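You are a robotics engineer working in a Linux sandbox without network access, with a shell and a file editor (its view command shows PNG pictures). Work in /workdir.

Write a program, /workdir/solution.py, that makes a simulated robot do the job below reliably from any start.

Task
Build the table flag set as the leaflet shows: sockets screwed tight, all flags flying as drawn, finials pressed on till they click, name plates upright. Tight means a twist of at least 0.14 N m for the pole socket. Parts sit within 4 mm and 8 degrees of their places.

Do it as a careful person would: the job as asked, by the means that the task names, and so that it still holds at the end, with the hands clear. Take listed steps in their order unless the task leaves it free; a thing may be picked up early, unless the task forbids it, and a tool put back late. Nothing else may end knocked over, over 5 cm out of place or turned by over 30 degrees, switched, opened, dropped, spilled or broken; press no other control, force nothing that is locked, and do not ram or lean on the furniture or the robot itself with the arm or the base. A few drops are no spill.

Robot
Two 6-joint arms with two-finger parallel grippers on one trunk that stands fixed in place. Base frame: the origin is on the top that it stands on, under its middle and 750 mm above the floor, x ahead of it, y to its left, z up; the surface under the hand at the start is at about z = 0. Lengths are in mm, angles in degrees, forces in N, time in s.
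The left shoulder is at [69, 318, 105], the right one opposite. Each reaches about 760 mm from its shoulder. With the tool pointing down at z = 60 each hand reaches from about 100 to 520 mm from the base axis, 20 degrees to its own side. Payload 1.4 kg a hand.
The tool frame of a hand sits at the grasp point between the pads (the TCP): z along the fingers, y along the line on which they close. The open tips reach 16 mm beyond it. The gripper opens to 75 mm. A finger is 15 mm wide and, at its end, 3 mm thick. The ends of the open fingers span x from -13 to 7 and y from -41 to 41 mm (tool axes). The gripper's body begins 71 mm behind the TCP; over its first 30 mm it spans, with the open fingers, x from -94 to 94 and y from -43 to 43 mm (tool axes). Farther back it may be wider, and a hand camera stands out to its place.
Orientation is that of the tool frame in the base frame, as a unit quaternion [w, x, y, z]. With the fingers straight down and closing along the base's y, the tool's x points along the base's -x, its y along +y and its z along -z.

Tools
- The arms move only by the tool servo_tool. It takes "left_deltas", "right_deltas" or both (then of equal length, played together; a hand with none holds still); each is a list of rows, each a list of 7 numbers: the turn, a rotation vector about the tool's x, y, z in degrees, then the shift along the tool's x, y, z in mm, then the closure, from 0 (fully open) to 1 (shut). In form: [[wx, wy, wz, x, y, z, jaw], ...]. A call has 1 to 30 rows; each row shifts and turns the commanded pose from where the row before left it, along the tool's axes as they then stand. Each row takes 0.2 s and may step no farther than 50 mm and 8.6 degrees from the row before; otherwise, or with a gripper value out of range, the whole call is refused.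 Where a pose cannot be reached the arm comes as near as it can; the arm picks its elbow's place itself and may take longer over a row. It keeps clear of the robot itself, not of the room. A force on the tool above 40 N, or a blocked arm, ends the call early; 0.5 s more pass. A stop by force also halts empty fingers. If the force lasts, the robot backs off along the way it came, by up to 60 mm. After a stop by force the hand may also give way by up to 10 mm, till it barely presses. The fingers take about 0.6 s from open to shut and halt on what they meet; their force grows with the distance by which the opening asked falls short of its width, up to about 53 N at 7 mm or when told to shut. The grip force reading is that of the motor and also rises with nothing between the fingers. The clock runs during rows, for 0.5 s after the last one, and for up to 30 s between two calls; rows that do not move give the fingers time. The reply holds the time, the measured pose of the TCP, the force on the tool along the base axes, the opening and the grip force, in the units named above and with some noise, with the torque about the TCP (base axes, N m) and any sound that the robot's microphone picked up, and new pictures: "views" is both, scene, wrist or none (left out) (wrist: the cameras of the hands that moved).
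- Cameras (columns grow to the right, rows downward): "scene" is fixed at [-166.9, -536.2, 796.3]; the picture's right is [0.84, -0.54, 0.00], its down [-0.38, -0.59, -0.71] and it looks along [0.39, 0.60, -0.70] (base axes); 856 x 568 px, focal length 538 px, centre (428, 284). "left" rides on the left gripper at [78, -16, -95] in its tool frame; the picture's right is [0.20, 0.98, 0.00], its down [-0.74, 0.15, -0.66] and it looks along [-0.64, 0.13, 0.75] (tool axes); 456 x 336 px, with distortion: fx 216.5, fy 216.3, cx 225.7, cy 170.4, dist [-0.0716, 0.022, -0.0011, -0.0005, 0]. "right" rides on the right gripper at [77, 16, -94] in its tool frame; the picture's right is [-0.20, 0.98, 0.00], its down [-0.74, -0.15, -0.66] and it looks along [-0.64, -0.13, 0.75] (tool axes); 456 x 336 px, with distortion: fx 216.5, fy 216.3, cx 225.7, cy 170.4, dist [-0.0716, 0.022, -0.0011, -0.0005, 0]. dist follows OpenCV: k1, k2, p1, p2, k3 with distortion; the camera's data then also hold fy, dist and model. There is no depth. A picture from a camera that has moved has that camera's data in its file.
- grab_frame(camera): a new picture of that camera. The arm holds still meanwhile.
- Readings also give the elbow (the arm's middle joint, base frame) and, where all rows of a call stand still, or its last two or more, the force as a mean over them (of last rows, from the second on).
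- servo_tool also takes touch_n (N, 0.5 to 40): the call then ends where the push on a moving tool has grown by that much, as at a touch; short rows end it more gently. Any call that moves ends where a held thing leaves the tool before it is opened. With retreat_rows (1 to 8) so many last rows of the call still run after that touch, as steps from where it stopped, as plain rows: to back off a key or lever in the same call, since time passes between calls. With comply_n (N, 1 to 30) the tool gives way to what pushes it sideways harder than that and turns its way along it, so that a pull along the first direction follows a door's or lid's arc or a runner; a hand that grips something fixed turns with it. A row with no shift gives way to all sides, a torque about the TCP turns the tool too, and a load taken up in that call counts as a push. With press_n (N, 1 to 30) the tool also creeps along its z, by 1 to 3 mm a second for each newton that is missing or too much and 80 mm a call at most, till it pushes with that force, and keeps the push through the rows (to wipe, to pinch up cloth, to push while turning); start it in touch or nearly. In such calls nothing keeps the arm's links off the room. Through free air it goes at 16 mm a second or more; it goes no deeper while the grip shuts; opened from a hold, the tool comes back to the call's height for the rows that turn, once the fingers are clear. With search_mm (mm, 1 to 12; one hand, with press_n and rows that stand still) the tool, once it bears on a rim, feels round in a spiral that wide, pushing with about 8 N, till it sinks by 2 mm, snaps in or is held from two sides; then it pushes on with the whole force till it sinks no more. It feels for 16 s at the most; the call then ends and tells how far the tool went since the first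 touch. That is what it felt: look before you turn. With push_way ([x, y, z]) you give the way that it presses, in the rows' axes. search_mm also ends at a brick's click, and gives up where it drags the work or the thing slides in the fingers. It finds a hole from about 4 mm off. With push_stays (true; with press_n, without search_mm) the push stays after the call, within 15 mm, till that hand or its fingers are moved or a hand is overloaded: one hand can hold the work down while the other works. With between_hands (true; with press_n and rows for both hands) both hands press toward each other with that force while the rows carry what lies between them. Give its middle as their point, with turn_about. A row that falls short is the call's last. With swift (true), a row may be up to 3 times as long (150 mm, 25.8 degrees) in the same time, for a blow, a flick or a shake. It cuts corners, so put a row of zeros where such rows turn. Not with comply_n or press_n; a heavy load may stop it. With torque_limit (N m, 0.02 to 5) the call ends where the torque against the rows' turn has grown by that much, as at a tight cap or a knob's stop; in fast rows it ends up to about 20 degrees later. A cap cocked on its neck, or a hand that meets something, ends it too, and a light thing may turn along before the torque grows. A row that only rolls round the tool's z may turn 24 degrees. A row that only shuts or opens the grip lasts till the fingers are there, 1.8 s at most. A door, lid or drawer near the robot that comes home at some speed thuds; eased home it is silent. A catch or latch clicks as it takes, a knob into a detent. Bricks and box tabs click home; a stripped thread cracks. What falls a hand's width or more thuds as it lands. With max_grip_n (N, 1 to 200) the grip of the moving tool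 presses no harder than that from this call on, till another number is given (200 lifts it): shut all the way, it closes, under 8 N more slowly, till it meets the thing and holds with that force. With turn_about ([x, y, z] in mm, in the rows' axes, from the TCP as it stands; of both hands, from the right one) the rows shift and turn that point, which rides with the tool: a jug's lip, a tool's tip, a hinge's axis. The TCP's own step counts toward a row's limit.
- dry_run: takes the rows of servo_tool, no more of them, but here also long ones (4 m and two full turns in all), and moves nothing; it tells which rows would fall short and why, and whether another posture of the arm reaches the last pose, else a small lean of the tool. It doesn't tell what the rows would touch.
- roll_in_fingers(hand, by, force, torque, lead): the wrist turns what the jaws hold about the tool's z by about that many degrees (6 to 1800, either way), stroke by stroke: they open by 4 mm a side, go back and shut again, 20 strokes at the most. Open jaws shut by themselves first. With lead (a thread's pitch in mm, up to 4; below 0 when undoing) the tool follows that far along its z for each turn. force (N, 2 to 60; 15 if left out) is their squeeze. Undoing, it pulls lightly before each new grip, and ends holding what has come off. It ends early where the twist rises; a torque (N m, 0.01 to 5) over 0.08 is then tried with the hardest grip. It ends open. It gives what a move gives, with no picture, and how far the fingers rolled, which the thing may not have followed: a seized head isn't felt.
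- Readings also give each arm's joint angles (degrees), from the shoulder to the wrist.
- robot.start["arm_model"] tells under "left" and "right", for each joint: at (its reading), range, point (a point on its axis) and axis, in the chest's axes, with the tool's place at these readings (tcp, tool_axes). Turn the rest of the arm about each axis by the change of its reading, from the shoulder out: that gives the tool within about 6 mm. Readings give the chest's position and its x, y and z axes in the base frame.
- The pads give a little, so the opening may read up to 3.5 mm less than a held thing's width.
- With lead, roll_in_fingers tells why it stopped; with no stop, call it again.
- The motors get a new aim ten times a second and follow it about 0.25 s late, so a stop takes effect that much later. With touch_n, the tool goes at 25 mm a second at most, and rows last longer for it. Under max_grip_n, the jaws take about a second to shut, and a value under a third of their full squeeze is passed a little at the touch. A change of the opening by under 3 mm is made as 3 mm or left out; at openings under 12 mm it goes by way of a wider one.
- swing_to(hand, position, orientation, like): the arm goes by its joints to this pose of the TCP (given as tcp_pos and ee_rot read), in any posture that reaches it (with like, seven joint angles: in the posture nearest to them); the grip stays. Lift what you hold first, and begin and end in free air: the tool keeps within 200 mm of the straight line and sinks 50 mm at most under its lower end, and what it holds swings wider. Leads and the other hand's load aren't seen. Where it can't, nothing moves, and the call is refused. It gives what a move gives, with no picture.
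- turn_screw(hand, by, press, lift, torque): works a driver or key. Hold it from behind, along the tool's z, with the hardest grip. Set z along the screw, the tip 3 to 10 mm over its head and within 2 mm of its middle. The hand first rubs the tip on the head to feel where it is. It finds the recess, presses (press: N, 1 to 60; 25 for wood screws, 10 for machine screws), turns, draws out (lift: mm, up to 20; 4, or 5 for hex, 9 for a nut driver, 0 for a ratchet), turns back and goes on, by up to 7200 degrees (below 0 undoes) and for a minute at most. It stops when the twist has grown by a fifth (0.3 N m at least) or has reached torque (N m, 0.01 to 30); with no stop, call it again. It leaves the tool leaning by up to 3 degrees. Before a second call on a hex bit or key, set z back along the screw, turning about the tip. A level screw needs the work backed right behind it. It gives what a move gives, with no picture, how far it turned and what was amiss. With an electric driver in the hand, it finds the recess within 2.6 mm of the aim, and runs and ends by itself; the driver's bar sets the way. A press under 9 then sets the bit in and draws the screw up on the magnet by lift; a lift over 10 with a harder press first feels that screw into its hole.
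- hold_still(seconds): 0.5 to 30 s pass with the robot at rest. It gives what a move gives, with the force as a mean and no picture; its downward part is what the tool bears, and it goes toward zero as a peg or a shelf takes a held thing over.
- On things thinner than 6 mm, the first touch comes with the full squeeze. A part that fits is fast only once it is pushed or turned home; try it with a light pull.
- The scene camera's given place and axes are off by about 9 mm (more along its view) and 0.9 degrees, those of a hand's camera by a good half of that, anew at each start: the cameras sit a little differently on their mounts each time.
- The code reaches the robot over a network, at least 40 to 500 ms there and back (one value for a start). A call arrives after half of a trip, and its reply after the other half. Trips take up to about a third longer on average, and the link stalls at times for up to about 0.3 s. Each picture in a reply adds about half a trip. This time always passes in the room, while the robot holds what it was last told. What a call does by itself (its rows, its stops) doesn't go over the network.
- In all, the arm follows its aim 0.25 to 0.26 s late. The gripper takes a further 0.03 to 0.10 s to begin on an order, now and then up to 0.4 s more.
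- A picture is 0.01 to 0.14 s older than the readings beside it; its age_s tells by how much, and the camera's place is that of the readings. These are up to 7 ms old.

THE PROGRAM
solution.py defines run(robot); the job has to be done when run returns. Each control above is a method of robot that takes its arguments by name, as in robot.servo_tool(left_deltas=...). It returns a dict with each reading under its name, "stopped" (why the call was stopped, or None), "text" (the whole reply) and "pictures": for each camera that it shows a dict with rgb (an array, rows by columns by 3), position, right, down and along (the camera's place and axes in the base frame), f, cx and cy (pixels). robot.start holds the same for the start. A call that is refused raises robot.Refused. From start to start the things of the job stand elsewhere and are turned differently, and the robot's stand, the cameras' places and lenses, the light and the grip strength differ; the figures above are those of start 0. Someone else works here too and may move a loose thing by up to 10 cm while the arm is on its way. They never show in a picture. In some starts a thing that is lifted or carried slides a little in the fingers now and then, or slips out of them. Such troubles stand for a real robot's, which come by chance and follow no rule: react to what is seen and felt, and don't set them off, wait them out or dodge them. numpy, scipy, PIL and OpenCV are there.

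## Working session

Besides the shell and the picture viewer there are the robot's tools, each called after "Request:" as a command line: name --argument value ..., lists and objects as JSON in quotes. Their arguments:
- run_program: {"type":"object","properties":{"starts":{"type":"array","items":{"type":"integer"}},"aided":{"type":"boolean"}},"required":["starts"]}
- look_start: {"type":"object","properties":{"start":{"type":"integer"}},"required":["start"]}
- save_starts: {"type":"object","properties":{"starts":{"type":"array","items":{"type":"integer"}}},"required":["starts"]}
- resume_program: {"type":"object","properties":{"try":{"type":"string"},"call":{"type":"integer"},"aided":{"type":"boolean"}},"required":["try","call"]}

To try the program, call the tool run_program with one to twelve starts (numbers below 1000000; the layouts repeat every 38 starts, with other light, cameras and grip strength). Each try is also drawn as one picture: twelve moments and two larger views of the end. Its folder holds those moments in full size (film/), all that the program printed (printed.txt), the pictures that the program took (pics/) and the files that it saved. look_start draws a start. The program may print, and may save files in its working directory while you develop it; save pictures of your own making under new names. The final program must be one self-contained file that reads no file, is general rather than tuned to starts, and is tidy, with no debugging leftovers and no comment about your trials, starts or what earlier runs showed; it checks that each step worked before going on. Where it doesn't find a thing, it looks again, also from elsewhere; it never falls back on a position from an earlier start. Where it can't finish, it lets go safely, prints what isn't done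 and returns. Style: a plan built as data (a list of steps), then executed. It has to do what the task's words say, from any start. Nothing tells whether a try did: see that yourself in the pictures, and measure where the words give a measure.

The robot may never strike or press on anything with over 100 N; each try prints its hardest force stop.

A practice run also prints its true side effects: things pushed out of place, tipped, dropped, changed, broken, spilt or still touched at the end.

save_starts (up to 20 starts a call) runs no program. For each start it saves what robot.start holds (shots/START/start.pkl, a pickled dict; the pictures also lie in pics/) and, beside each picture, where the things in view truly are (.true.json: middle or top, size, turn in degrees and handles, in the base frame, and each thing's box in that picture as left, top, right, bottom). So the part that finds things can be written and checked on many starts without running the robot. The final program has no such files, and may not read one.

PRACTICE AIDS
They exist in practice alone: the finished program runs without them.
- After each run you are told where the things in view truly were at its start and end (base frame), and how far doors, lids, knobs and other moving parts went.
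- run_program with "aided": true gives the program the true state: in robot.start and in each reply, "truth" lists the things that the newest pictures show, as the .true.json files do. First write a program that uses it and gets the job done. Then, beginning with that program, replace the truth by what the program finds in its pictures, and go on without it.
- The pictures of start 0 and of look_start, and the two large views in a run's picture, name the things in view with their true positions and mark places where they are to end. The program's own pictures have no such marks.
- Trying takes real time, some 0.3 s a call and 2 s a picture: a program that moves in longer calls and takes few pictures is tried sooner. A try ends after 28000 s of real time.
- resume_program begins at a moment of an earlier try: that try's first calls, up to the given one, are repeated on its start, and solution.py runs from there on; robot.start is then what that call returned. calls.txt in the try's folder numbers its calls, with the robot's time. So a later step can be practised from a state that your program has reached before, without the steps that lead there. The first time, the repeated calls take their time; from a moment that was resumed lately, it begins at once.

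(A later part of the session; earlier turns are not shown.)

```bash
cd /workdir && cat src/i_cell.py src/g_planning.py && cat src/h_parts.py
```

```text
# ---------------------------------------------------------------- the work cell

# Joint angles of the left arm; the right arm takes them mirrored.
PARKED = (30, -25, 85, 70, 0, 0)
SURVEY = ((42, -41, 109, 82, 9, 39), (63, -22, 107, 71, -5, 91), (2, -12, 104, 81, -37, 80), (-57, -21, 107, 74, -23, 103),
          (-35, 22, 62, 62, 15, 35), (-35, -25, 105, 75, 0, -15), (-66, 34, 34, 76, -41, -102), (-50, 1, 121, -13, -29, -101),
          (-62, -3, 92, 60, -6, -100), (-56, -33, 105, 79, -2, -93), (0, -35, 105, 80, 0, 0), (5, 5, 80, 66, -8, -30),
          (9, -11, 102, 80, 34, -104), (70, -16, 111, 72, 46, -97))
MAST = obstacle("mast", [Solid([(x + dx, y, z) for x, z in ((0, 0), (0, 80), (-330, 620)) for dx in (-45, 45) for y in (-45, 45)])])
FEET = [obstacle("arm foot", [box((-40, 40), (-102, 102), (0, 20))], shift(60, 300 * side)) for side in SIDES.values()]
UNSEEN = obstacle("room not yet seen", [box((215, 600), (130, 900), (0, 185)), box((140, 600), (-900, 900), (0, 120)),
                                     Solid([(x, y, z) for y in (-500, 600) for x, z in ((455, 0), (540, 330), (800, 0), (800, 330))])])


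def mirrored(posture, side):
    return np.array(posture, float) * (side, 1, 1, 1, side, side)


class Cell:
    """Both arms and what is known to stand around them."""

    def __init__(self, robot):
        self.robot = robot
        self.arms = [Arm(robot, name) for name in SIDES]
        self.things = [MAST, *FEET, UNSEEN]
        self.busy, self.views, self.bare = None, [], None
        self.zones = []  # room that the arms keep out of for the time being
        self.mounted = {}  # the parts that are on the base, by their kind and place
        self.lost, self.troubles = set(), 0  # the things that seem to have moved; the troubles of the step at hand
        self.rng = np.random.default_rng(1)

    def other(self, arm):
        return self.arms[1 - self.arms.index(arm)]

    def space(self, arm, hand=None, skip=(), beside=None):
        """The arm's room once the other arm is parked, unless that one is busy where it is, or is taken to be in the posture beside."""
        other = self.other(arm)
        things = [thing for thing in self.things + self.zones if thing not in (*skip, *arm.load(), *other.load())]
        if beside is None:
            beside = other.joints if other is self.busy else mirrored(PARKED, other.side)
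        return Space(arm, things, other, beside, arm.hand(max(arm.width, arm.opening)) if hand is None else hand, skip)

    def free_arms(self):
        return [arm for arm in self.arms if arm.held is None]

    def holder(self, thing):
        return next((arm for arm in self.arms if arm.held is thing), None)

    def all(self, *kinds):
        return [thing for thing in self.things if thing.kind in kinds]

    @property
    def base(self):
        return self.all(BASE)[0]

    def loose(self, *kinds):
        """The parts of these kinds that are not yet on the base."""
        return [thing for thing in self.all(*kinds) if thing not in self.mounted.values()]

    def others(self, *but):
        return [thing for thing in self.things if thing not in but and thing is not UNSEEN]

    def park(self, arm):
        posture = mirrored(PARKED, arm.side)
        if np.abs(arm.joints - posture).max() > 7:
            self.take_route(arm, self.space(arm, beside=self.other(arm).joints), posture)

    def go(self, arm, posture, opening=None):
        """Takes an arm to a posture through free air. The fingers go to the opening on the way; where room is short, they travel narrow."""
        if self.other(arm) is not self.busy:
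            self.park(self.other(arm))
        if opening is None or abs(opening - arm.width) < 3:
            return self.take_route(arm, self.space(arm), posture, opening)
        both = self.space(arm, np.concatenate([arm.hand(max(opening, arm.width)), arm.hand(min(opening, arm.width))[:2 * len(FINGER_BALLS)]]))
        if both.clearance([arm.joints, posture]).min() > 10:
            return self.take_route(arm, both, posture, opening)
        if opening < arm.width:
            arm.set_opening(opening)
        self.take_route(arm, self.space(arm), posture)
        if opening != arm.opening:
            arm.set_opening(opening)

    def take_route(self, arm, space, posture, opening=None):
        """Moves an arm by a free way. One that has lost its aim gets into the open first; where it won't follow, the way is planned anew."""
        for count in range(7):
            start = arm.joints
            if space.clearance(start)[0] > 8:
                arm.renew_aim(200)
            stops = space.route(arm.joints, posture)
            if stops:
                if arm.stale == np.inf:
                    line = np.linspace(arm.joints, stops[0], 30)
                    stops = [line[np.r_[space.clearance(line[:-1]) > 11, True].argmax()]]
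                arm.opening = arm.opening if opening is None else opening
                if arm.travel(stops) and np.allclose(stops[-1], posture):
                    return
            elif count or space.clearance(start)[0] > TRAVEL_MARGIN:
                break
            if not stops or count and arm.stale == np.inf and np.abs(arm.joints - start).max() < 4:
                self.slip_away(arm, space)
        raise Trouble(f"the {arm.name} arm finds no free way")

    def slip_away(self, arm, space):
        """Takes an arm a little way out of a tight corner, in any direction in which the robot will follow."""
        start = arm.joints
        ends = start + 8 * self.rng.normal(size=(300, 6))
        gaps = np.array([space.clearance(start + share * (ends - start)) for share in (0.15, 0.3, 0.5, 0.75, 1)])
        tools = arm.frames(ends)[:, 6]
        room = gaps[-1] + sum(gap_between(moved_balls(tools, balls), space.other) for balls in (GUARDED_HULL, FINGER_HULL)).clip(None, 200) / 4
        free = (gaps.min(0) > min(space.clearance(start)[0] - 1, 8)) & (arm.leeway(ends) > 2)
        for posture in cheap_first(ends, np.where(free, -room, np.inf), 12)[0]:
            if arm.first_short(arm.aims_for(np.linspace(start, posture, 7)[1:])[0]) is None and arm.travel([posture]):
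                return

    def rise(self, arm):
        """Takes an arm straight up out of whatever stands round it, before anything has been seen."""
        start = arm.tool
        outward = np.cross(unit((start[:3, 3] - arm.build.root[:3, 3]) * (1, 1, 0)), UP)
        tools = np.array([nudge(start, np.r_[(z - start[2, 3]) * UP, outward * np.interp(z, (start[2, 3], 145, 250), (0, 3, 36))])
                          for z in np.linspace(start[2, 3], 250, 9)[1:]])
        path = arm.solve(tools)
        arm.opening = OPENING
        arm.follow(path[np.isfinite(path).all(1)])
        arm.renew_aim()

    def calibrate(self):
        """Looks round with both hands, finds how the arms truly stand, and gives the points of the room that were matched."""
        for arm in self.arms:
            self.rise(arm)
        views = []
        for arm in self.arms:
            own = []
            for posture in SURVEY:
                self.go(arm, mirrored(posture, arm.side))
                own.append(arm.look())
            arm.build = Build(arm.side, find_mount(arm.side, own))
            for view in own:
                arm.place_view(view)
            views += own
        builds, points, miss = fit_builds([arm.build for arm in self.arms], views)
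        print(f"arms calibrated on {len(points)} points, {miss:.2f} pixels off")
        for arm, build in zip(self.arms, builds):
            arm.build = build
            arm.gains = table_gains([arm.place_view(view) for view in views if view.side == arm.side])
        self.views = views
        self.change_frame(np.eye(4))
        return points

    def change_frame(self, change, things=()):
        for arm in self.arms:
            arm.build.root = change @ arm.build.root
            for view in self.views:
                if view.side == arm.side:
                    arm.place_view(view)
        for thing in things:
            thing.pose = change @ thing.pose

    def sight_lines(self, eyes, point, skip=()):
        """Which of the eyes have a free line of sight to the point."""
        free, pieces = np.ones(len(eyes), bool), [piece for thing in self.others(*skip) for piece in thing.pieces()]
        if self.busy:
            pieces += gripper_pieces(self.busy.tool, self.busy.width)
            balls = np.concatenate([self.busy.body(self.busy.joints), moved_balls(self.busy.tool, gripper_balls(self.busy.side, 0)[2 * len(FINGER_BALLS):])])
            for share in np.linspace(0.2, 1, 9):
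                free &= (length((point + share * (eyes - point))[:, None] - balls[:, :3]) > balls[:, 3] + 12).all(1)
        for solid, T in pieces:
            start = carry(inverse(T), [point])[0]
            if solid.distance(start) > 1:
                free &= solid.entry(start, carry(inverse(T), eyes) - start) > 1
        return free

    def look_at(self, point, distance, skip=(), apart_from=(), square_to=None, along=None, elevation=55, rate=None):
        """A picture of a point from about that distance: from another side than some views, square to a direction or along a line.

        rate(arm, postures) gives further costs."""
        choices = []
        for arm in [arm for arm in self.arms if arm is not self.busy]:
            count = 6000 if rate or along is not None else 1500
            swing = np.degrees(np.arctan2(*(point - arm.build.root[:3, 3])[1::-1]))
            pitch, tip, roll, out, across, farther = self.rng.uniform((75, -65, -110, -75, -25, 0.85), (205, 65, 110, -35, 25, 1.5), (count, 6)).T
            tools = turn(Z, swing) @ turn(Y, pitch) @ turn(X, tip) @ turn(Z, roll)
            eye = arm.build.camera[:3, 3]
            ways = unit(np.column_stack([out, across * 0.6, np.full(count, 45.0)]) + (45, 0, 0) - eye)
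            rays = np.einsum("nij,nj->ni", tools[:, :3, :3], ways)
            eyes = point - rays * distance * farther[:, None]
            tools[:, :3, 3] = eyes - tools[:, :3, :3] @ eye
            postures = arm.solve(tools)
            costs = (np.abs(postures - arm.joints).max(1) / 60 + 3 * np.abs(farther - 1)
                     + np.abs(np.degrees(np.arcsin(-rays[:, 2])) - elevation) / 25)
            for view in apart_from:
                costs += 4 * ramp(rays @ unit(point - view.camera[:3, 3]), 0.6, 1)
            if square_to is not None:
                costs += 6 * (rays @ unit(square_to)) ** 2
            if along is not None:
                costs += 10 * (1 - np.abs(rays @ along))
            good = np.flatnonzero((arm.leeway(postures) > 3) & self.sight_lines(eyes, point, skip))
            if rate and len(good):
                costs[good] += rate(arm, postures[good])
            good = cheap_first(good, costs[good], 250)[0]
            if len(good):
                good = good[self.space(arm, None if arm.held else arm.hand(OPENING)).clearance(postures[good]) > TRAVEL_MARGIN]
            choices += [(costs[k], arm, postures[k]) for k in good[:2]]
        for _, arm, posture in sorted(choices, key=lambda choice: choice[0]):
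            try:
                self.go(arm, posture, None if arm.held else OPENING)
                return arm.look()
            except Trouble as trouble:
                print(trouble)
        raise Unseen("no camera gets to see the place")


def table_gains(views):
    """The factors that make the table top neutral grey in one camera's pictures."""
    spots = np.column_stack(grid(np.arange(110, 450, 12), np.arange(-600, 600, 12), [0]))
    colours = np.concatenate([sample(view.rgb, pixels[None])[0] for view in views
                              for pixels in [to_pixels(carry(inverse(view.camera), spots))]]).astype(float)
    colours = colours[(colours.min(1) > 70) & (colours[:, 2] > 0.78 * colours[:, 0])]
    return 150 / np.median(colours, 0)


# ---------------------------------------------------------------- keeping clear

FAR = 30.0  # clearances beyond this all count the same
TRAVEL_MARGIN = 14.0
RETREATS = ((0, 35), (40, 0), (0, 80), (40, 60), (90, 0), (0, 140), (90, 120))  # back along the fingers, and up
JOINT_WEIGHTS = np.array([1.3, 1.3, 1.1, 1, 1, 0.9])


def cheap_first(items, costs, most):
    order = np.argsort(costs)[:min(most, np.isfinite(costs).sum())]
    return items[order], costs[order]


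def gap_to_things(balls, things):
    """For each set of balls (..., n, 4), the least gap to the table and the things."""
    flat = balls.reshape(-1, 4)
    gaps = np.minimum(flat[:, 2] - flat[:, 3], FAR)
    lows, highs = (flat[:, :3] - flat[:, 3:] - FAR).T.copy(), (flat[:, :3] + flat[:, 3:] + FAR).T.copy()
    low_all, high_all = lows.min(1), highs.max(1)
    for thing in things:
        low, high = thing.bounds()
        if (low < high_all).all() and (high > low_all).all():
            near = np.flatnonzero(np.all([(lows[k] < high[k]) & (highs[k] > low[k]) for k in range(3)], 0))
            if len(near):
                gaps[near] = np.minimum(gaps[near], thing.distance(flat[near, :3]) - flat[near, 3])
    return gaps.reshape(balls.shape[:-1]).min(-1)


def gap_between(some, others):
    apart = length(some[..., :, None, :3] - others[..., None, :, :3]) - some[..., :, None, 3] - others[..., None, :, 3]
    return apart.min((-1, -2))


class Space:
    """The room that one arm has: things stand in it, and the other arm keeps still in the given posture."""

    def __init__(self, arm, things, other, other_joints, hand, skip=()):
        self.arm, self.things, self.hand = arm, things, hand
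        rough = other.hand(other.width, skip)[2 * len(FINGER_BALLS) - 1:]
        self.other = np.concatenate([other.body(other_joints), moved_balls(other.frames(other_joints)[6], np.concatenate([rough, FINGER_HULL]))])

    def gaps(self, q):
        """For each posture, the least gap to what stands round the arm, and that to itself or to a posture that it must avoid."""
        q = np.atleast_2d(q)
        if len(q) > 400:
            return np.concatenate([self.gaps(part) for part in np.array_split(q, len(q) // 300 + 1)])
        frames, body = self.arm.frames(q), self.arm.body(q)
        tool, wrist = frames[:, 6], carry(inverse(self.arm.build.root), frames[:, 4, :3, 3])
        hand, guarded = moved_balls(tool, self.hand), moved_balls(tool, GUARDED_HULL)
        rough = np.concatenate([hand[:, 2 * len(FINGER_BALLS)::2], hand[:, 2 * len(FINGER_BALLS) + len(HAND_BALLS)][:, None],
                                moved_balls(tool, FINGER_HULL)], 1)
        outer = [gap_to_things(np.concatenate([hand, body[:, 4:]], 1), self.things), gap_between(np.concatenate([rough, body[:, 6:]], 1), self.other) - 10]
        own = [gap_between(rough, body[:, :12]) - 4, gap_between(guarded, body[:, 2:3]), gap_between(guarded, GUARDED_FEET),
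               gap_between(guarded, self.other[:3]) - 36, 1.5 * (q[:, 2] - 25), length(wrist[:, :2]) - 60]  # the last two: the elbow stretched, the wrist over the first joint
        shunned = [2 * (length((q - posture) * JOINT_WEIGHTS) - 10) for posture in self.arm.shunned]
        return np.column_stack([np.min(outer, 0), np.min(own + shunned, 0)])

    def clearance(self, q):
        return self.gaps(q).min(1)

    def route(self, start, goal, margin=TRAVEL_MARGIN):
        """Postures through which the arm gets from start to goal in straight lines of its joints, or None."""
        arm, ends = self.arm, np.array([start, goal])
        end_tools, end_gaps = arm.frames(ends)[:, 6], self.gaps(ends)

        def advance(a, b):
            """How far the way from one posture to another is free."""
            line = np.linspace(a, b, int(np.abs(a - b).max() / 1.6) + 3)
            for first in range(0, len(line), 24):
                tools = arm.frames(line[first:first + 24])[:, 6]
                away = length(tools[:, None, :3, 3] - end_tools[:, :3, 3]) + 50 * length(tools[:, None, :3, Z] - end_tools[:, :3, Z])
                tight = (self.gaps(line[first:first + 24]) < np.minimum(margin, (end_gaps - 1.5 + 0.12 * away[..., None]).min(1))).any(1)
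                if tight.any():
                    return line[int(0.8 * (first + tight.argmax()))]
            return b

        def grow(tree, target):
            chain = tree[length((np.array([chain[-1] for chain in tree]) - target) * JOINT_WEIGHTS).argmin()]
            longer = chain + [advance(chain[-1], target)]
            tree += [longer] * int(np.abs(longer[-1] - chain[-1]).max() > 2)
            return longer

        def shortened(chain):
            last = next((k for k in range(len(chain) - 1, 1, -1) if advance(chain[0], chain[k]) is chain[k]), 1)
            return [chain[last]] + (shortened(chain[last:]) if last < len(chain) - 1 else [])

        if advance(start, goal) is goal:
            return [goal]
        rng, trees, routes = np.random.default_rng(0), ([[start]], [[goal]]), []
        for count in range(900):
            own, other = trees[count % 2], trees[1 - count % 2]
            root = own[rng.integers(len(own)) * (count >= 2 * len(RETREATS))][-1]
            if count < 2 * len(RETREATS) or rng.random() < 0.4:
                tool, (back, up) = arm.frames(root)[6], RETREATS[count // 2 % len(RETREATS)]
                target = arm.solve(nudge(tool, np.r_[up * UP - back * tool[:3, Z], 0, 0, 0] + rng.normal(size=6) * (count > 30) * (15, 15, 15, 8, 8, 8)))
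            else:
                target = root + rng.choice([0, 0.5]) * (ends.mean(0) - root) + rng.normal(size=6) * rng.choice([8, 16, 30]) - (0, 10, 0, 5, 0, 0)
            if np.isfinite(target).all():
                one = grow(own, np.clip(target, JOINT_LOW + arm.build.zero + 3, JOINT_HIGH + arm.build.zero - 3))
                two = grow(other, one[-1])
                if two[-1] is one[-1]:
                    routes.append(shortened((one + two[-2::-1])[::1 - count % 2 * 2]))
            if len(routes) * count > 60:
                break
        if not routes and margin > 8:
            return self.route(start, goal, margin - 3.5)
        return min(routes, key=lambda stops: (length(np.diff([start] + stops, axis=0) * JOINT_WEIGHTS) + 25).sum(), default=None)


# ---------------------------------------------------------------- the set's parts
# A part's frame sits at the middle of its foot, z up. The base's x runs to the right as the leaflet shows it.

BASE_TOP, STUD_TOP, SLOT_TOP, BOARD_TOP, HOLDER_TOP = 22.0, 33.0, 30.0, 8.0, 34.0
STUDS = ((-135, 18), (-30, 18), (75, 18))
SLOTS = ((-95, -30), (110, -30))
HOLDERS = ((-60, 70), (0, 70), (60, 70))
RACKS = ((0, -90), (0, -55))
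PLINTH = Solid([(x * (164.7 - short), y * (44.4 - narrow), z) for x in (1, -1) for y in (1, -1) for z, short, narrow in
                ((0, 0.6, 0.6), (0.6, 0, 0.6), (0.6, 0.6, 0), (19.2, 0, 1.8), (19.2, 1.8, 0), (21, 1.8, 1.8))], "mahogany")
BASE = Kind("base", [PLINTH] + [lathe([(21, 2.6), (33.5, 2.6)], "steel", at) for at in STUDS]
            + [box((x - 48.6, x + 48.6), (y - 6.7, y + 6.7), *layer) for x, y in SLOTS for layer in (((21, 29.6),), ((29.65, 29.7), "brass"))],
            ("mahogany", "brass"), rims=[box((x - 46.1, x + 46.1), (y - 3.5, y + 3.5), (29.75, 29.8), "rim") for x, y in SLOTS])
SLAB = box((-99.4, 99.4), (-109.6, 109.6), (0, BOARD_TOP), "wood")
BOARD = Kind("board", [SLAB], ("wood",))
POLE_BOARD = Kind("pole board", [SLAB] + [lathe([(BOARD_TOP, 10), (HOLDER_TOP, 10)], None, at) for at in HOLDERS], ("wood",))
FLAG_BOARD = Kind("flag board", [SLAB] + [lathe([(BOARD_TOP, 4), (33, 4)], None, (x, 83)) for x in (-60, 0, 60)]
                  + [box((x - 50, x + 50), (y - 7, y + 7), (BOARD_TOP, 18)) for x, y in RACKS], ("wood",))
SOCKET = Kind("socket", [lathe([(0, 13.5), (14, 13.5)], "brass"), lathe([(14, 8.65), (38, 8.65)], "brass")],
              ("brass",), ((0, 0), (0, 101), (0, 180)), [rim(38.05, 8.6), rim(38.15, 4.2), rim(-0.05, 13.4), rim(-0.15, 3), rim(14.05, 13.4)])
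FINIAL = Kind("finial", [lathe([(0, 7.15), (9, 7.2), (12, 7.75), (15, 7.6), (18, 6.2), (27.5, 0.3)], "brass")],
              ("brass",), ((0, 0), (0, 86), (0, 106)), [rim(-0.05, 7.1), rim(-0.15, 4.3)])
POLE = Kind("pole", [lathe([(0, 3.85), (157, 3.85), (158, 3.1)], "steel"), lathe([(78.6, 6.4), (82.8, 6.4)], "steel")], (), ((0, 0), (0, 90)))
END_FOR_END = shift(z=POLE.size[Z] + 1) @ turn(X, 180)
POLE_END = lathe([(-13, 3.85), (-1, 3.85), (0, 3.1)], "steel")
BARE_TOP = Kind("pole top", [POLE_END, lathe([(-50, 3.85), (-13, 3.85)], "steel"), lathe([(-158, 3.85), (-50, 3.85)])], rims=[rim(0.05, 3.2)])
CLAD_TOP = Kind("pole top", [POLE_END, lathe([(-38, 7.3), (-15, 7.3)], "sleeve"), lathe([(-75, 7.3), (-38, 7.3)])], rims=[rim(0.05, 3.2)])


def flag(name, bands, emblem=None):
    """A flag from its bands as (bottom, top, colour) and its emblem as (x, z, half width, half height, colour)."""
    solids = [lathe([(0, 7.3), (60, 7.3)], "pale")] + [box((7, 90.8), (-0.6, 0.6), band[:2], band[2]) for band in bands]
    if emblem:
        x, z, wide, high, colour = emblem
        solids.append(Solid([(x + wide * np.cos(a), y, z + high * np.sin(a)) for a in np.radians(range(0, 360, 30)) for y in (-0.7, 0.7)], colour))
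    return Kind(name, solids, tuple(dict.fromkeys(solid.colour for solid in solids[1:] + solids[:1])), ((0, 0), (90, 0), (-90, 0)), [rim(-0.05, 7.2)])


FLAGS = (flag("Chinese flag", [(2, 58, "red")], (21, 44.5, 5, 5, "brass")),
         flag("office flag", [(10.5, 58, "blue"), (6.5, 10.5, "brass"), (2, 6.5, "blue")], (48.5, 36, 17, 14, "pale")),
         flag("German flag", [(20.7, 39.3, "red"), (2, 20.7, "brass"), (39.3, 58, "black")]))
PLATES = (Kind("China plate", [box((-44.7, 44.7), (-1.9, 1.9), (0, 34.2), "brass")], ("brass",), ((0, 0), (90, 0))),
          Kind("Germany plate", [box((-44.7, 44.7), (-1.9, 1.9), (0, 34.2), "steel")], (), ((0, 0), (90, 0))))
PARTS = (SOCKET, POLE, FINIAL, *FLAGS, *PLATES)

HEAP = Solid([(15 + long * np.cos(a), wide * np.sin(a), z) for z, long, wide in ((45, 135, 100), (95, 120, 90), (150, 60, 50))
              for a in np.radians(range(0, 360, 30))])
TRAY = Kind("laundry tray", [box((-145.5, 145.5), (-109.5, 109.5), (0, 61), "grey"), HEAP])
LEADS = Kind("tray of leads", [box((-107, 107), (-258, 258), (0, 10.5), "black")], ("black",))
LEAFLET = Kind("leaflet", [box((-230, 230), (0, 325), (-25, 3))])
```

```bash
cd /workdir && cat fake.py | head -80 && python build.py dev.py x3.py && cat > t131.py <<'EOF'
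from t119 import *
import S
for run,ck in (('044_start56',63),('044_start60',69),('044_start74',121)):
    cell=load(run,ck); fl=cell.all(*FLAGS); knot=[f for f in fl if stuck_to(f,fl)]; t=time.time()
    print(run)
    for a in knot:
        for b in stuck_to(a,knot):
            c,gs,w=best_tug(a,b,knot)
            print('  rel', untwist(inverse(a.pose)@b.pose))
            for g in gs:
                k=g.costs.argmin(); print('   w',g.width,'n',len(g.costs),'min',g.costs.min().round(1),'pad',carry(g.tools[k],[(-2,0,8)])[0],'z',g.tools[k][:3,Z],'y',g.tools[k][:3,Y],'joint',(inverse(a.pose)@junction(a,b))[:3,3],(g.costs<g.costs.min()+3).sum())
EOF
python t131.py
```

```text
# a kinematic stand-in for the robot (no contacts), to try code paths offline from a checkpoint
import build; build.build((),'S.py')
from off import *
import S,copy
RGB={'mahogany':(95,50,40),'brass':(170,125,35),'steel':(135,135,138),'wood':(185,155,105),'pale':(200,200,195),'sleeve':(200,200,195),'red':(170,25,25),'blue':(25,45,130),'black':(20,20,20),'grey':(105,110,115),'grip':(45,45,45),None:(150,130,100)}
class Fake:
    class Refused(Exception): pass
    def __init__(s,cell):
        s.cell=cell; s.n=0; s.clock=0; s.rng=np.random.default_rng(0); s.shots=[]; s.slide=None
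        s.world=[Thing(t.kind,t.pose.copy()) for t in cell.things[3:] if t is not UNSEEN and t.kind.name!='leaflet']
        s.cmd={a.name:links(a.stated_root,a.aim)[6] for a in cell.arms}; s.q={a.name:a.read.copy() for a in cell.arms}; s.way={a.name:a.way.copy() for a in cell.arms}
        s.w={a.name:a.width for a in cell.arms}; s.held={a.name:None for a in cell.arms}; s.err={a.name:np.eye(4) for a in cell.arms}; s.faces={}
        cell.robot=s; fl=[t for t in s.world if t.kind in FLAGS]; s.knot=[t for t in fl if stuck_to(t,fl)]
        for a in cell.arms:
            a.robot=s
            if a.held: t=min(s.world,key=lambda t:np.abs(t.pose-a.held.pose).sum()); s.held[a.name]=(t,inverse(s.tool(a))@t.pose)
    def tool(s,a): return s.err[a.name]@a.frames(a.build.true_joints(s.q[a.name],s.way[a.name]))[6]
    def reply(s,**k):
        r=dict(clock=s.clock,stopped=None,text='',heard='snap',**k); s.n+=1
        for a in s.cell.arms:
            q,m,n=s.q[a.name],-a.side,a.name
            r.update({n+'_joint angles':[m*q[0],q[1],0,q[2],q[3],m*q[4]+90,m*q[5]],n+'_tcp_pos':links(a.stated_root,q)[6,:3,3],n+'_gripper_width':s.w[n],n+'_wrist_force':[0,0,0],n+'_wrist_torque':[0,0,0],n+'_grasp_force':0})
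        return r
    def move(s,a):
        n=a.name; aim=solve_joints(a.stated_root,s.cmd[n]); assert np.isfinite(aim).all(); f=friction(aim); new=np.clip(s.q[n],aim-f,aim+f)
        s.way[n]=np.clip(s.way[n]+(new-s.q[n])/.15,-1,1); s.q[n]=new
        if s.held[n]:
            t=s.held[n][0]; ch=twist(untwist(s.tool(a)@s.held[n][1]@inverse(t.pose)))
            for u in (s.knot if t in s.knot else [t]): u.pose=ch@u.pose
    def hold_still(s,seconds): s.knot=[]; s.clock+=seconds; return s.reply()
    def dry_run(s,**k): return dict(text='')
    def swing_to(s,hand,position,orientation,like):
        a=next(a for a in s.cell.arms if a.name==hand); s.cmd[hand]=pose(Rotation.from_quat(np.roll(orientation,-1)).as_matrix(),position); s.move(a); s.clock+=1.5; return s.reply()
    def servo_tool(s,views=None,**k):
        a=next(a for a in s.cell.arms if a.name+'_deltas' in k); n=a.name; rows=k[n+'_deltas']; s.clock+=.2*len(rows)+.9
        for row in rows:
            s.cmd[n]=twist(untwist(s.cmd[n]@twist(row[3:6]+row[:3]))); s.move(a); w=75*(1-row[6])
            if w==0 and not s.held[n] and s.w[n]>1:
                pad=carry(s.tool(a),[(-2,0,8)]); t=min((t for t in s.world if t.kind in PARTS),key=lambda t:t.distance(pad)[0])
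                if t.distance(pad)[0]<3:
                    at=inverse(s.tool(a))@t.pose
                    if s.slide is not None: at=shift(-2,0,7)@twist(s.slide)@shift(2,0,-7)@at
                    s.held[n]=(t,at); s.w[n]=a.grips.width if 0 else {POLE:7.1,SOCKET:17,FINIAL:14.5}.get(t.kind,3.5 if t.kind in PLATES else 14 if t.kind.solids[0].distance(carry(inverse(t.pose),pad))[0]<5 else .8)
            if w>0: s.held[n]=None
            if not s.held[n]: s.w[n]=w
        return s.reply(pictures={n:s.picture(a)} if views else {})
    def picture(s,a):
        cam=inverse(s.tool(a)@a.build.camera); im=np.full((336*2,456*2,3),160,np.uint8); items=[p for t in s.world for p in t.pieces()]
        for b in s.cell.arms: items+=gripper_pieces(s.tool(b),s.w[b.name])
        def order(p): mid=carry(p[1],[p[0].middle])[0]; return -length(carry(cam,[mid])[0])-1000*(p[0].radius>95 and p[0].high[2]<25)
        for solid,T in sorted(items,key=order):
            if solid is PALM: continue
            if id(solid) not in s.faces: h=ConvexHull(solid.corners); s.faces[id(solid)]=(h.simplices,h.equations[:,:3])
            tri,nor=s.faces[id(solid)]; c=carry(cam@T,solid.corners); nc=nor@(cam@T)[:3,:3].T; nw=nor@T[:3,:3].T
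            for t,n1,n2 in zip(tri,nc,nw):
                p=c[t]
                if n1@p[0]<0 and p[:,2].max()>21:
                    if p[:,2].min()<20: p=clip_near(p)
                    u=(p[:,:2]/p[:,2:]*216.5+(225.7,170.4))*2+.5
                    cv2.fillConvexPoly(im,cv2.convexHull(np.round(u*8).astype(np.int32)),[float(x*(.85+.25*n2@(.5,.4,.75))) for x in RGB[solid.colour]],cv2.LINE_8,3)
        im=cv2.GaussianBlur(cv2.resize(im,(456,336),interpolation=cv2.INTER_AREA),(0,0),.7)/a.gains+s.rng.normal(0,2.5,(336,456,3))
        s.shots.append(np.clip(im,0,255).astype(np.uint8)); return dict(rgb=s.shots[-1],f=216.5,cx=225.7,cy=170.4)
def start(run,ck):
    cell=load(run,ck); return cell,Fake(cell)
044_start56
    best tug German flag office flag -2.888369793606885 length 28 own [np.float64(0.7542414250874525), np.float64(8.836152241687756)] [-1.  0. -0.]
  rel [124.7  -0.1  11.5  70.4 -69.1 -69.5]
   w 1.2 n 650 min 0.8 pad [46.8  0.  14.3] z [ 0.9 -0.   0.5] y [-0. -1.  0.] joint [77.5 -0.  11.3] 34
   w 14.6 n 134 min 8.8 pad [-0.3  0.  11.9] z [ 0.3  0.  -0.9] y [0. 1. 0.] joint [77.5 -0.  11.3] 56
    best tug office flag German flag -2.888369793606886 length 28 own [np.float64(6.0549687913692765), np.float64(5.357388781305662)] [ 0. -0. -1.]
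  rel [ -0.3 -10.3 124.8 -70.4  69.1  69.5]
   w 1.2 n 650 min 6.1 pad [19.7  0.  30. ] z [ 0. -0.  1.] y [-0. -1.  0.] joint [-0.2  0.3 47.2] 33
   w 14.6 n 134 min 5.4 pad [-0.3  0.  18. ] z [0. 0. 1.] y [-0. -1.  0.] joint [-0.2  0.3 47.2] 20
044_start60
    best tug German flag Chinese flag -1.670589982417173 length 48 own [np.float64(10.520838894570938), np.float64(4.085222529282349)] [-0.1 -0.  -1. ]
  rel [ -4.    0.5 117.7  -2.7 112.4   0.9]
   w 1.2 n 650 min 10.5 pad [32.7  0.  22.1] z [ 0.3 -0.   1. ] y [-0. -1.  0.] joint [ 0.1 -0.1 38.6] 77
   w 14.6 n 134 min 4.1 pad [ 0.3  0.  48. ] z [0. 0. 1.] y [0. 1. 0.] joint [ 0.1 -0.1 38.6] 67
    best tug Chinese flag German flag -1.670589982417174 length 48 own [np.float64(0.744187488300477), np.float64(8.211973503101323)] [-1.  -0.  -0.3]
  rel [ 107.2    0.5   48.6    2.7 -112.4   -0.9]
   w 1.2 n 650 min 0.7 pad [32.7  0.  22.2] z [ 0.5 -0.   0.9] y [-0. -1.  0.] joint [71.5  0.  34. ] 14
   w 14.6 n 134 min 8.2 pad [ 0.3  0.  11.9] z [0.3 0.  0.9] y [0. 1. 0.] joint [71.5  0.  34. ] 44
044_start74
    best tug Chinese flag German flag -6.6822065975666955 length 40 own [np.float64(0.3535228653256831), np.float64(7.400501469915558)] [-0.8  0.   0.6]
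  rel [ 40.7   1.3 -35.3   1.4  24.    1.6]
   w 1.2 n 650 min 0.4 pad [32.7  0.  29.8] z [ 0.5  0.  -0.9] y [0. 1. 0.] joint [60.6  0.  10.8] 26
   w 14.6 n 134 min 7.4 pad [ 0.3 -0.  48.1] z [ 0.3 -0.  -0.9] y [-0. -1.  0.] joint [60.6  0.  10.8] 32
    best tug German flag Chinese flag -6.682206597566695 length 40 own [np.float64(0.464270537107621), np.float64(12.319158292749089)] [ 1.  -0.  -0.2]
  rel [-51.5   0.7  15.7  -1.4 -24.   -1.6]
   w 1.2 n 650 min 0.5 pad [46.9  0.  37.7] z [-1.   0.   0.3] y [-0. -1.  0.] joint [-0.5 -0.4 50.2] 41
   w 14.6 n 134 min 12.3 pad [ 0.3  0.  48.1] z [-0.3  0.   0.9] y [0. 1. 0.] joint [-0.5 -0.4 50.2] 42
    best tug German flag office flag -3.865032270349273 length 28 own [np.float64(1.1046183501486226), np.float64(13.256056406117011)] [ 0.7 -0.   0.7]
  rel [  76.8   -0.7   12.1    0.3 -171.5   -1.1]
   w 1.2 n 650 min 1.1 pad [47.2 -0.  29.8] z [-0.7  0.  -0.7] y [-0. -1.  0.] joint [25.5 -0.6  9.5] 25
   w 14.6 n 134 min 13.3 pad [ 0.3 -0.  11.9] z [-0.3  0.  -0.9] y [-0. -1.  0.] joint [25.5 -0.6  9.5] 48
    best tug office flag German flag -3.865032270349272 length 28 own [np.float64(4.03034937950211), np.float64(16.257382697006832)] [0.6 0.  0.8]
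  rel [ 74.2   0.7  23.3  -0.3 171.5   1.1]
   w 1.2 n 650 min 4.0 pad [74.7  0.  38.2] z [-0.5  0.  -0.9] y [0. 1. 0.] joint [50.4  0.2 10.1] 62
   w 14.6 n 134 min 16.3 pad [ 0.3 -0.  11.9] z [-0.3  0.  -0.9] y [-0. -1.  0.] joint [50.4  0.2 10.1] 54
```

```bash
cd /workdir && cat > t132.py <<'EOF'
from t119 import *
import S
_bm=S.best_meeting
def bm(cell,giver,errand,away):
    thing, taker, count, found = errand.thing, cell.other(giver), 4000, []
    print('DBG meeting for',thing.kind.name,'giver holds',giver.held.kind.name, giver.grips.width, giver.grasp[:3,3].round(),giver.grasp[:3,Z].round(1), 'riders',[r.kind.name for r in giver.riders])
    carried, tools = giver.load()[thing], pose(Rotation.random(count, cell.rng).as_matrix())
    tools[:, :3, 3] = cell.rng.uniform((200, -60, 140), (380, 60, 280), (count, 3)) - tools[:, :3, :3] @ carry(carried, [thing.kind.middle])[0]
    tools, costs = cheap_first(tools, reach_costs(giver, tools, 0) + 2 * giver.side * tools[:, Y, Z] + 2 * cell.rng.random(count), 300)
    for some in (tools, tools @ carried @ shift(*-np.array(away)) @ inverse(carried)):
        costs[~(giver.leeway(giver.solve(some)) > 2) | (cell.space(giver).clearance(np.nan_to_num(giver.solve(some))) < 20)] = np.inf
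    stats=[]
    for tool, cost in zip(*cheap_first(tools, costs, 80)):
        row=[]
        for grips in errand.grips:
            space = cell.space(taker, gripper_balls(taker.side, grips.opening), [thing], giver.solve(tool))
            takes = tool @ carried @ np.array([grips.tools, shift(*away) @ grips.tools])
            free, costs = cheap_first(np.arange(len(grips.tools)), grips.costs + reach_costs(taker, takes[0], 0) + reach_costs(taker, takes[1], 0), 100)
            row.append(costs.min() if len(costs) else 99)
            for some in takes:
                free, costs = cheap_first(free, costs + room_costs(space, some[free], 0), 100)
                row.append(costs.min() if len(costs) else 99)
        stats.append(row)
    print('DBG',len(stats),'grip mins',[g.costs.min().round(1) for g in errand.grips],'stages',np.min(stats,0).round(1),'count',(np.array(stats)<50).sum(0))
    return _bm(cell,giver,errand,away)
S.best_meeting=bm
for run,ck in (('044_start56',63),('044_start60',69),('044_start74',121)):
    go(run,ck,lambda cell: pull_apart(cell,[f for f in cell.all(*FLAGS) if stuck_to(f,cell.all(*FLAGS))]),show=('move','TROU','DBG','meet','offered'))
EOF
python t132.py
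```

```text
044_start56 63 27s
   move: left cost 0.5 w 14.6 grasp at [-5.3 0. 35.9] tilt 50 goal [0. 0. 0.] lean 0
   move: left cost 0.0 w 14.6 grasp at [-5.2 -0.1 36.6] tilt 50 goal [0. 0. 0.] lean 0
   DBG meeting for office flag giver holds German flag 14.6 [-5. -0. 37.] [ 0.8 0. -0.6] riders ['office flag']
   DBG 80 grip mins [np.float64(6.1), np.float64(5.4)] stages [ 6.5 10. 10.1 5.4 99. 99. ] count [62 58 58 34 0 0]
   meet left 8.525597268043578 1.2 [51.3 0. 22.9]
   offered 0.08 0.68 [ 1.1 0.6 2.9 -1.3 0.4 0.9]
   DBG meeting for German flag giver holds office flag 1.2 [51. 0. 23.] [-0.3 0. 1. ] riders ['German flag']
   DBG 80 grip mins [np.float64(0.5), np.float64(8.7)] stages [1.1 3.8 3.8 8.7 8.7 8.7] count [42 37 37 33 31 30]
   meet right 2.1234549668894065 1.2 [27. 0. 35.8]
   offered 0.81 0.78 [ 0.1 -0.4 -0.6 -0.3 0. -0.3]
044_start60 69 16s
   move: right cost 5.7 w 14.6 grasp at [-5. 12.3 23.3] tilt 70 goal [0. 0. 0.] lean 0
   move: right cost 0.0 w 14.6 grasp at [-3.7 10.5 22. ] tilt 70 goal [0. 0. 0.] lean 0
   DBG meeting for German flag giver holds Chinese flag 14.6 [-4. 11. 22.] [ 0.4 -0.9 -0.3] riders ['German flag']
   DBG 80 grip mins [np.float64(10.5), np.float64(4.1)] stages [10.6 14.5 14.5 4.2 99. 99. ] count [57 31 31 42 0 0]
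   meet right 12.968450794303386 1.2 [72.7 0. 38. ]
   offered 0.83 0.90 [-0.5 0.8 -0.4 0.1 -0.1 0. ]
   DBG meeting for Chinese flag giver holds German flag 1.2 [73. 0. 38.] [-0. 0. 1.] riders ['Chinese flag']
   DBG 80 grip mins [np.float64(7.5), np.float64(14.1)] stages [ 7.5 16.9 19.3 14.1 18.1 18.1] count [22 17 14 44 19 17]
   meet left 17.284166732751256 14.6 [-0.6 0. 39.7]
   offered 0.87 0.87 [-0.8 -1.2 0.6 0.1 -0.3 -0.1]
044_start74 121 25s
   move: right cost 6.0 w 14.6 grasp at [-4.3 13.3 27.1] tilt 100 goal [0. 0. 0.] lean 0
   move: right cost 0.0 w 14.6 grasp at [-3.3 10.9 27.9] tilt 100 goal [0. 0. 0.] lean 0
   DBG meeting for German flag giver holds Chinese flag 14.6 [-3. 11. 28.] [ 0.3 -0.9 0.2] riders ['German flag', 'office flag']
   DBG 80 grip mins [np.float64(0.5), np.float64(12.3)] stages [ 0.5 6.3 8.5 12.3 99. 99. ] count [58 46 46 62 0 0]
   meet right 6.747438087843874 1.2 [69.3 -0. 45.8]
   offered 0.68 0.82 [ 0. 0.6 0.4 0. -0.2 -0.1]
   DBG meeting for Chinese flag giver holds German flag 1.2 [69. -0. 46.] [-1. 0. -0.3] riders ['Chinese flag', 'office flag']
   DBG 80 grip mins [np.float64(0.7), np.float64(7.9)] stages [0.7 3. 3. 7.9 7.9 7.9] count [32 28 28 40 30 29]
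   meet left 1.501405008264767 1.2 [15.7 0. 45.1]
   offered 0.86 0.87 [ 0.3 -1. 0.2 -0.1 0.1 0.4]
```

```bash
cd /workdir && grep -n "FINGER_BALLS\|HAND_BALLS\|FINGER_HULL\|GUARDED_HULL\|GUARDED_FEET\|SHUT_FINGERS" src/a_geometry.py src/b_shapes.py src/e_calibration.py src/d_vision.py | head -30; sed -n 100,160p src/b_shapes.py
```

```text
src/b_shapes.py:134:FINGER_BALLS = finger_balls()
src/b_shapes.py:135:SHUT_FINGERS = np.concatenate([FINGER_BALLS, FINGER_BALLS * (1, -1, 1, 1)])
src/b_shapes.py:136:FINGER_HULL = np.array([(-5, 0, 0, 22), (-25, 0, -35, 38)])
src/b_shapes.py:137:HAND_BALLS = np.array([(x, y, -73, 14) for x in (-82, -56, -30, -4) for y in (-31, -10, 10, 31)]
src/b_shapes.py:141:GUARDED_HULL = np.array([(-10, 33, 4, 23), (-10, -33, 4, 23), (-10, 37, -61, 31), (-10, -37, -61, 31), (-55, 0, -64, 66)])
src/b_shapes.py:142:GUARDED_FEET = np.array([(60, 300 * side + y, 10, 48) for side in (1, -1) for y in (-72, -36, 0, 36, 72)])
src/b_shapes.py:155:    fingers = FINGER_BALLS + (0, width / 2, 0, 0)
src/b_shapes.py:156:    return np.concatenate([fingers, fingers * (1, -1, 1, 1), HAND_BALLS, [(88, -18 * side, -107, 24)]])

    def at(self, *point):
        return carry(self.pose, [point])[0]

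    def middle(self):
        return self.at(*self.kind.middle)

    def distance(self, points):
        local = carry(inverse(self.pose), points)
        return np.min([solid.distance(local) for solid in self.kind.solids], 0)


def obstacle(name, solids, at=np.eye(4)):
    return Thing(Kind(name, solids), at)


# ---------------------------------------------------------------- the robot's own shape

OPENING, TIP = 75.0, 15.7
# A finger's cross-sections in tool axes: z, front x, back x, thickness.
FINGER = np.array([(TIP, 5.8, -5.6, 2.7), (-11.5, 6, -28.5, 7.4), (-38, 6, -47, 18.5), (-50, 6, -90, 23), (-62, 6, -92, 23)])
FINGER_PIECES = {side: [Solid([(x, side * y, z) for z, front, back, thick in FINGER[k:k + 2] for x in (front, back) for y in (0, thick)], "grip")
                        for k in range(4)] for side in (1, -1)}
PALM = box((-94, 13), (-45, 45), (-105, -52))


def finger_balls():
    balls = []
    for z, count in ((14.3, 4), (10, 4), (5, 4), (0, 4), (-6, 5), (-13, 5), (-21, 4), (-30, 4), (-40, 4), (-54, 6)):
        front, back, thick = (np.interp(-z, -FINGER[:, 0], FINGER[:, k]) for k in (1, 2, 3))
        balls += [(x, thick / 2, z, thick / 2) for x in np.linspace(front - thick / 2, back + thick / 2, count)]
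    return np.array(balls)


FINGER_BALLS = finger_balls()
SHUT_FINGERS = np.concatenate([FINGER_BALLS, FINGER_BALLS * (1, -1, 1, 1)])
FINGER_HULL = np.array([(-5, 0, 0, 22), (-25, 0, -35, 38)])
HAND_BALLS = np.array([(x, y, -73, 14) for x in (-82, -56, -30, -4) for y in (-31, -10, 10, 31)]
                      + [(-83, y, -100, 14) for y in (-25, 0, 25)] + [(-44, 0, z, 32) for z in (-100, -130, -165)]
                      + [(x, 0, -122 + (x + 15) / 8, 13) for x in (-5, 15, 35, 55, 70)])
# The robot keeps this wider hull of a hand off its own shoulders and feet, and then falls short of the pose asked.
GUARDED_HULL = np.array([(-10, 33, 4, 23), (-10, -33, 4, 23), (-10, 37, -61, 31), (-10, -37, -61, 31), (-55, 0, -64, 66)])
GUARDED_FEET = np.array([(60, 300 * side + y, 10, 48) for side in (1, -1) for y in (-72, -36, 0, 36, 72)])
LINK_BALLS = (np.array([(0, 0, -75, 50), (5, 0, -35, 46), (20, 0, 0, 48)]),
              np.array([(0, 0, z, 38) for z in (50, 95, 140, 185, 225)] + [(0, 0, 264, 48)]),
              np.array([(-35, 0, 35, 42)] + [(-60, 0, z, 33) for z in (75, 115, 155, 195)] + [(-60, 0, 245, 38)]),
              np.array([(0, 0, 74, 34), (-58, 0, 74, 40), (-45, 0, 35, 30)]))


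def moved_balls(T, balls):
    centres = carry(T, balls[:, :3])
    return np.concatenate([centres, np.broadcast_to(balls[:, 3:], centres.shape[:-1] + (1,))], -1)


def gripper_balls(side, width):
    fingers = FINGER_BALLS + (0, width / 2, 0, 0)
    return np.concatenate([fingers, fingers * (1, -1, 1, 1), HAND_BALLS, [(88, -18 * side, -107, 24)]])


def gripper_pieces(tool, width):
    return [(PALM, tool)] + [(piece, tool @ shift(y=side * width / 2)) for side in (1, -1) for piece in FINGER_PIECES[side]]
```

```bash
cd /workdir && cat > e28.py <<'EOF'
from ed import *
sub('l_handling','''            space = cell.space(taker, gripper_balls(taker.side, grips.opening), [thing], giver.solve(tool))
''','''            space = cell.space(taker, gripper_balls(taker.side, grips.opening), giver.load(), giver.solve(tool))
            space.things += [Thing(other.kind, tool @ at) for other, at in giver.load().items() if other is not thing]
''')
EOF
python e28.py && python build.py dev.py x3.py && sed -i 's/\[thing\], giver.solve(tool))/giver.load(), giver.solve(tool)); space.things += [Thing(other.kind, tool @ at) for other, at in giver.load().items() if other is not thing]/' t132.py && python t132.py
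```

```text
044_start56 63 21s
   move: left cost 0.5 w 14.6 grasp at [-5.3 0. 35.9] tilt 50 goal [0. 0. 0.] lean 0
   move: left cost 0.0 w 14.6 grasp at [-5.2 -0.1 36.6] tilt 50 goal [0. 0. 0.] lean 0
   DBG meeting for office flag giver holds German flag 14.6 [-5. -0. 37.] [ 0.8 0. -0.6] riders ['office flag']
   DBG 80 grip mins [np.float64(6.1), np.float64(5.4)] stages [6.5 7.3 7.8 5.4 6.4 6.5] count [62 58 58 34 34 34]
   meet left 4.838255267158092 14.6 [2.3 0. 4. ]
   offered 0.08 0.69 [ 0.7 -1.7 2.8 -1. 0.4 0.8]
   DBG meeting for German flag giver holds office flag 14.6 [2. 0. 4.] [0. 0. 1.] riders ['German flag']
   DBG 80 grip mins [np.float64(0.8), np.float64(8.8)] stages [1.6 2.2 2.2 8.8 8.8 8.8] count [31 29 29 29 29 28]
   meet right 0.6690167254171708 1.2 [28.7 0. 21.1]
   offered 0.80 0.85 [ 0.1 1. -0.3 -0.2 0. -0.3]
044_start60 69 15s
   move: right cost 5.7 w 14.6 grasp at [-5. 12.3 23.3] tilt 70 goal [0. 0. 0.] lean 0
   move: right cost 0.0 w 14.6 grasp at [-3.7 10.5 22. ] tilt 70 goal [0. 0. 0.] lean 0
   DBG meeting for German flag giver holds Chinese flag 14.6 [-4. 11. 22.] [ 0.4 -0.9 -0.3] riders ['German flag']
   DBG 80 grip mins [np.float64(10.5), np.float64(4.1)] stages [10.6 10.7 10.9 4.2 4.2 4.2] count [57 38 38 42 4 4]
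   meet right 2.604017552910449 14.6 [-2.3 0. 40. ]
   offered 0.83 0.88 [-0.1 0.8 -0.5 0.2 -0.1 0.1]
   DBG meeting for Chinese flag giver holds German flag 14.6 [-2. 0. 40.] [-0. 0. 1.] riders ['Chinese flag']
   DBG 80 grip mins [np.float64(0.7), np.float64(8.2)] stages [0.7 8.8 8.8 8.3 8.3 8.3] count [22 10 8 53 30 29]
   meet left 6.988494562088193 14.6 [-4.9 0. 5.3]
   offered 0.78 0.87 [ 0.1 -0.6 0.9 0. -0.1 0.1]
044_start74 121 20s
   move: right cost 6.0 w 14.6 grasp at [-4.3 13.3 27.1] tilt 100 goal [0. 0. 0.] lean 0
   move: right cost 0.0 w 14.6 grasp at [-3.3 10.9 27.9] tilt 100 goal [0. 0. 0.] lean 0
   DBG meeting for German flag giver holds Chinese flag 14.6 [-3. 11. 28.] [ 0.3 -0.9 0.2] riders ['German flag', 'office flag']
   DBG 80 grip mins [np.float64(0.5), np.float64(12.3)] stages [ 0.5 0.7 0.8 12.3 14. 14.7] count [58 57 57 62 50 50]
   meet right -0.9185527530514407 1.2 [55. -0. 35.7]
   offered 0.68 0.83 [ 0. 0.6 0.3 0.1 -0.2 -0.1]
   DBG meeting for Chinese flag giver holds German flag 1.2 [55. -0. 36.] [-1. 0. 0.] riders ['Chinese flag', 'office flag']
   DBG 80 grip mins [np.float64(0.4), np.float64(7.4)] stages [0.4 0.4 0.4 7.4 7.4 7.4] count [31 30 30 37 26 24]
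   meet left -0.8473609037078562 1.2 [28.7 0. 37.1]
   offered 0.85 0.87 [ 0.2 -1.1 0.1 -0.2 0.1 0.3]
```

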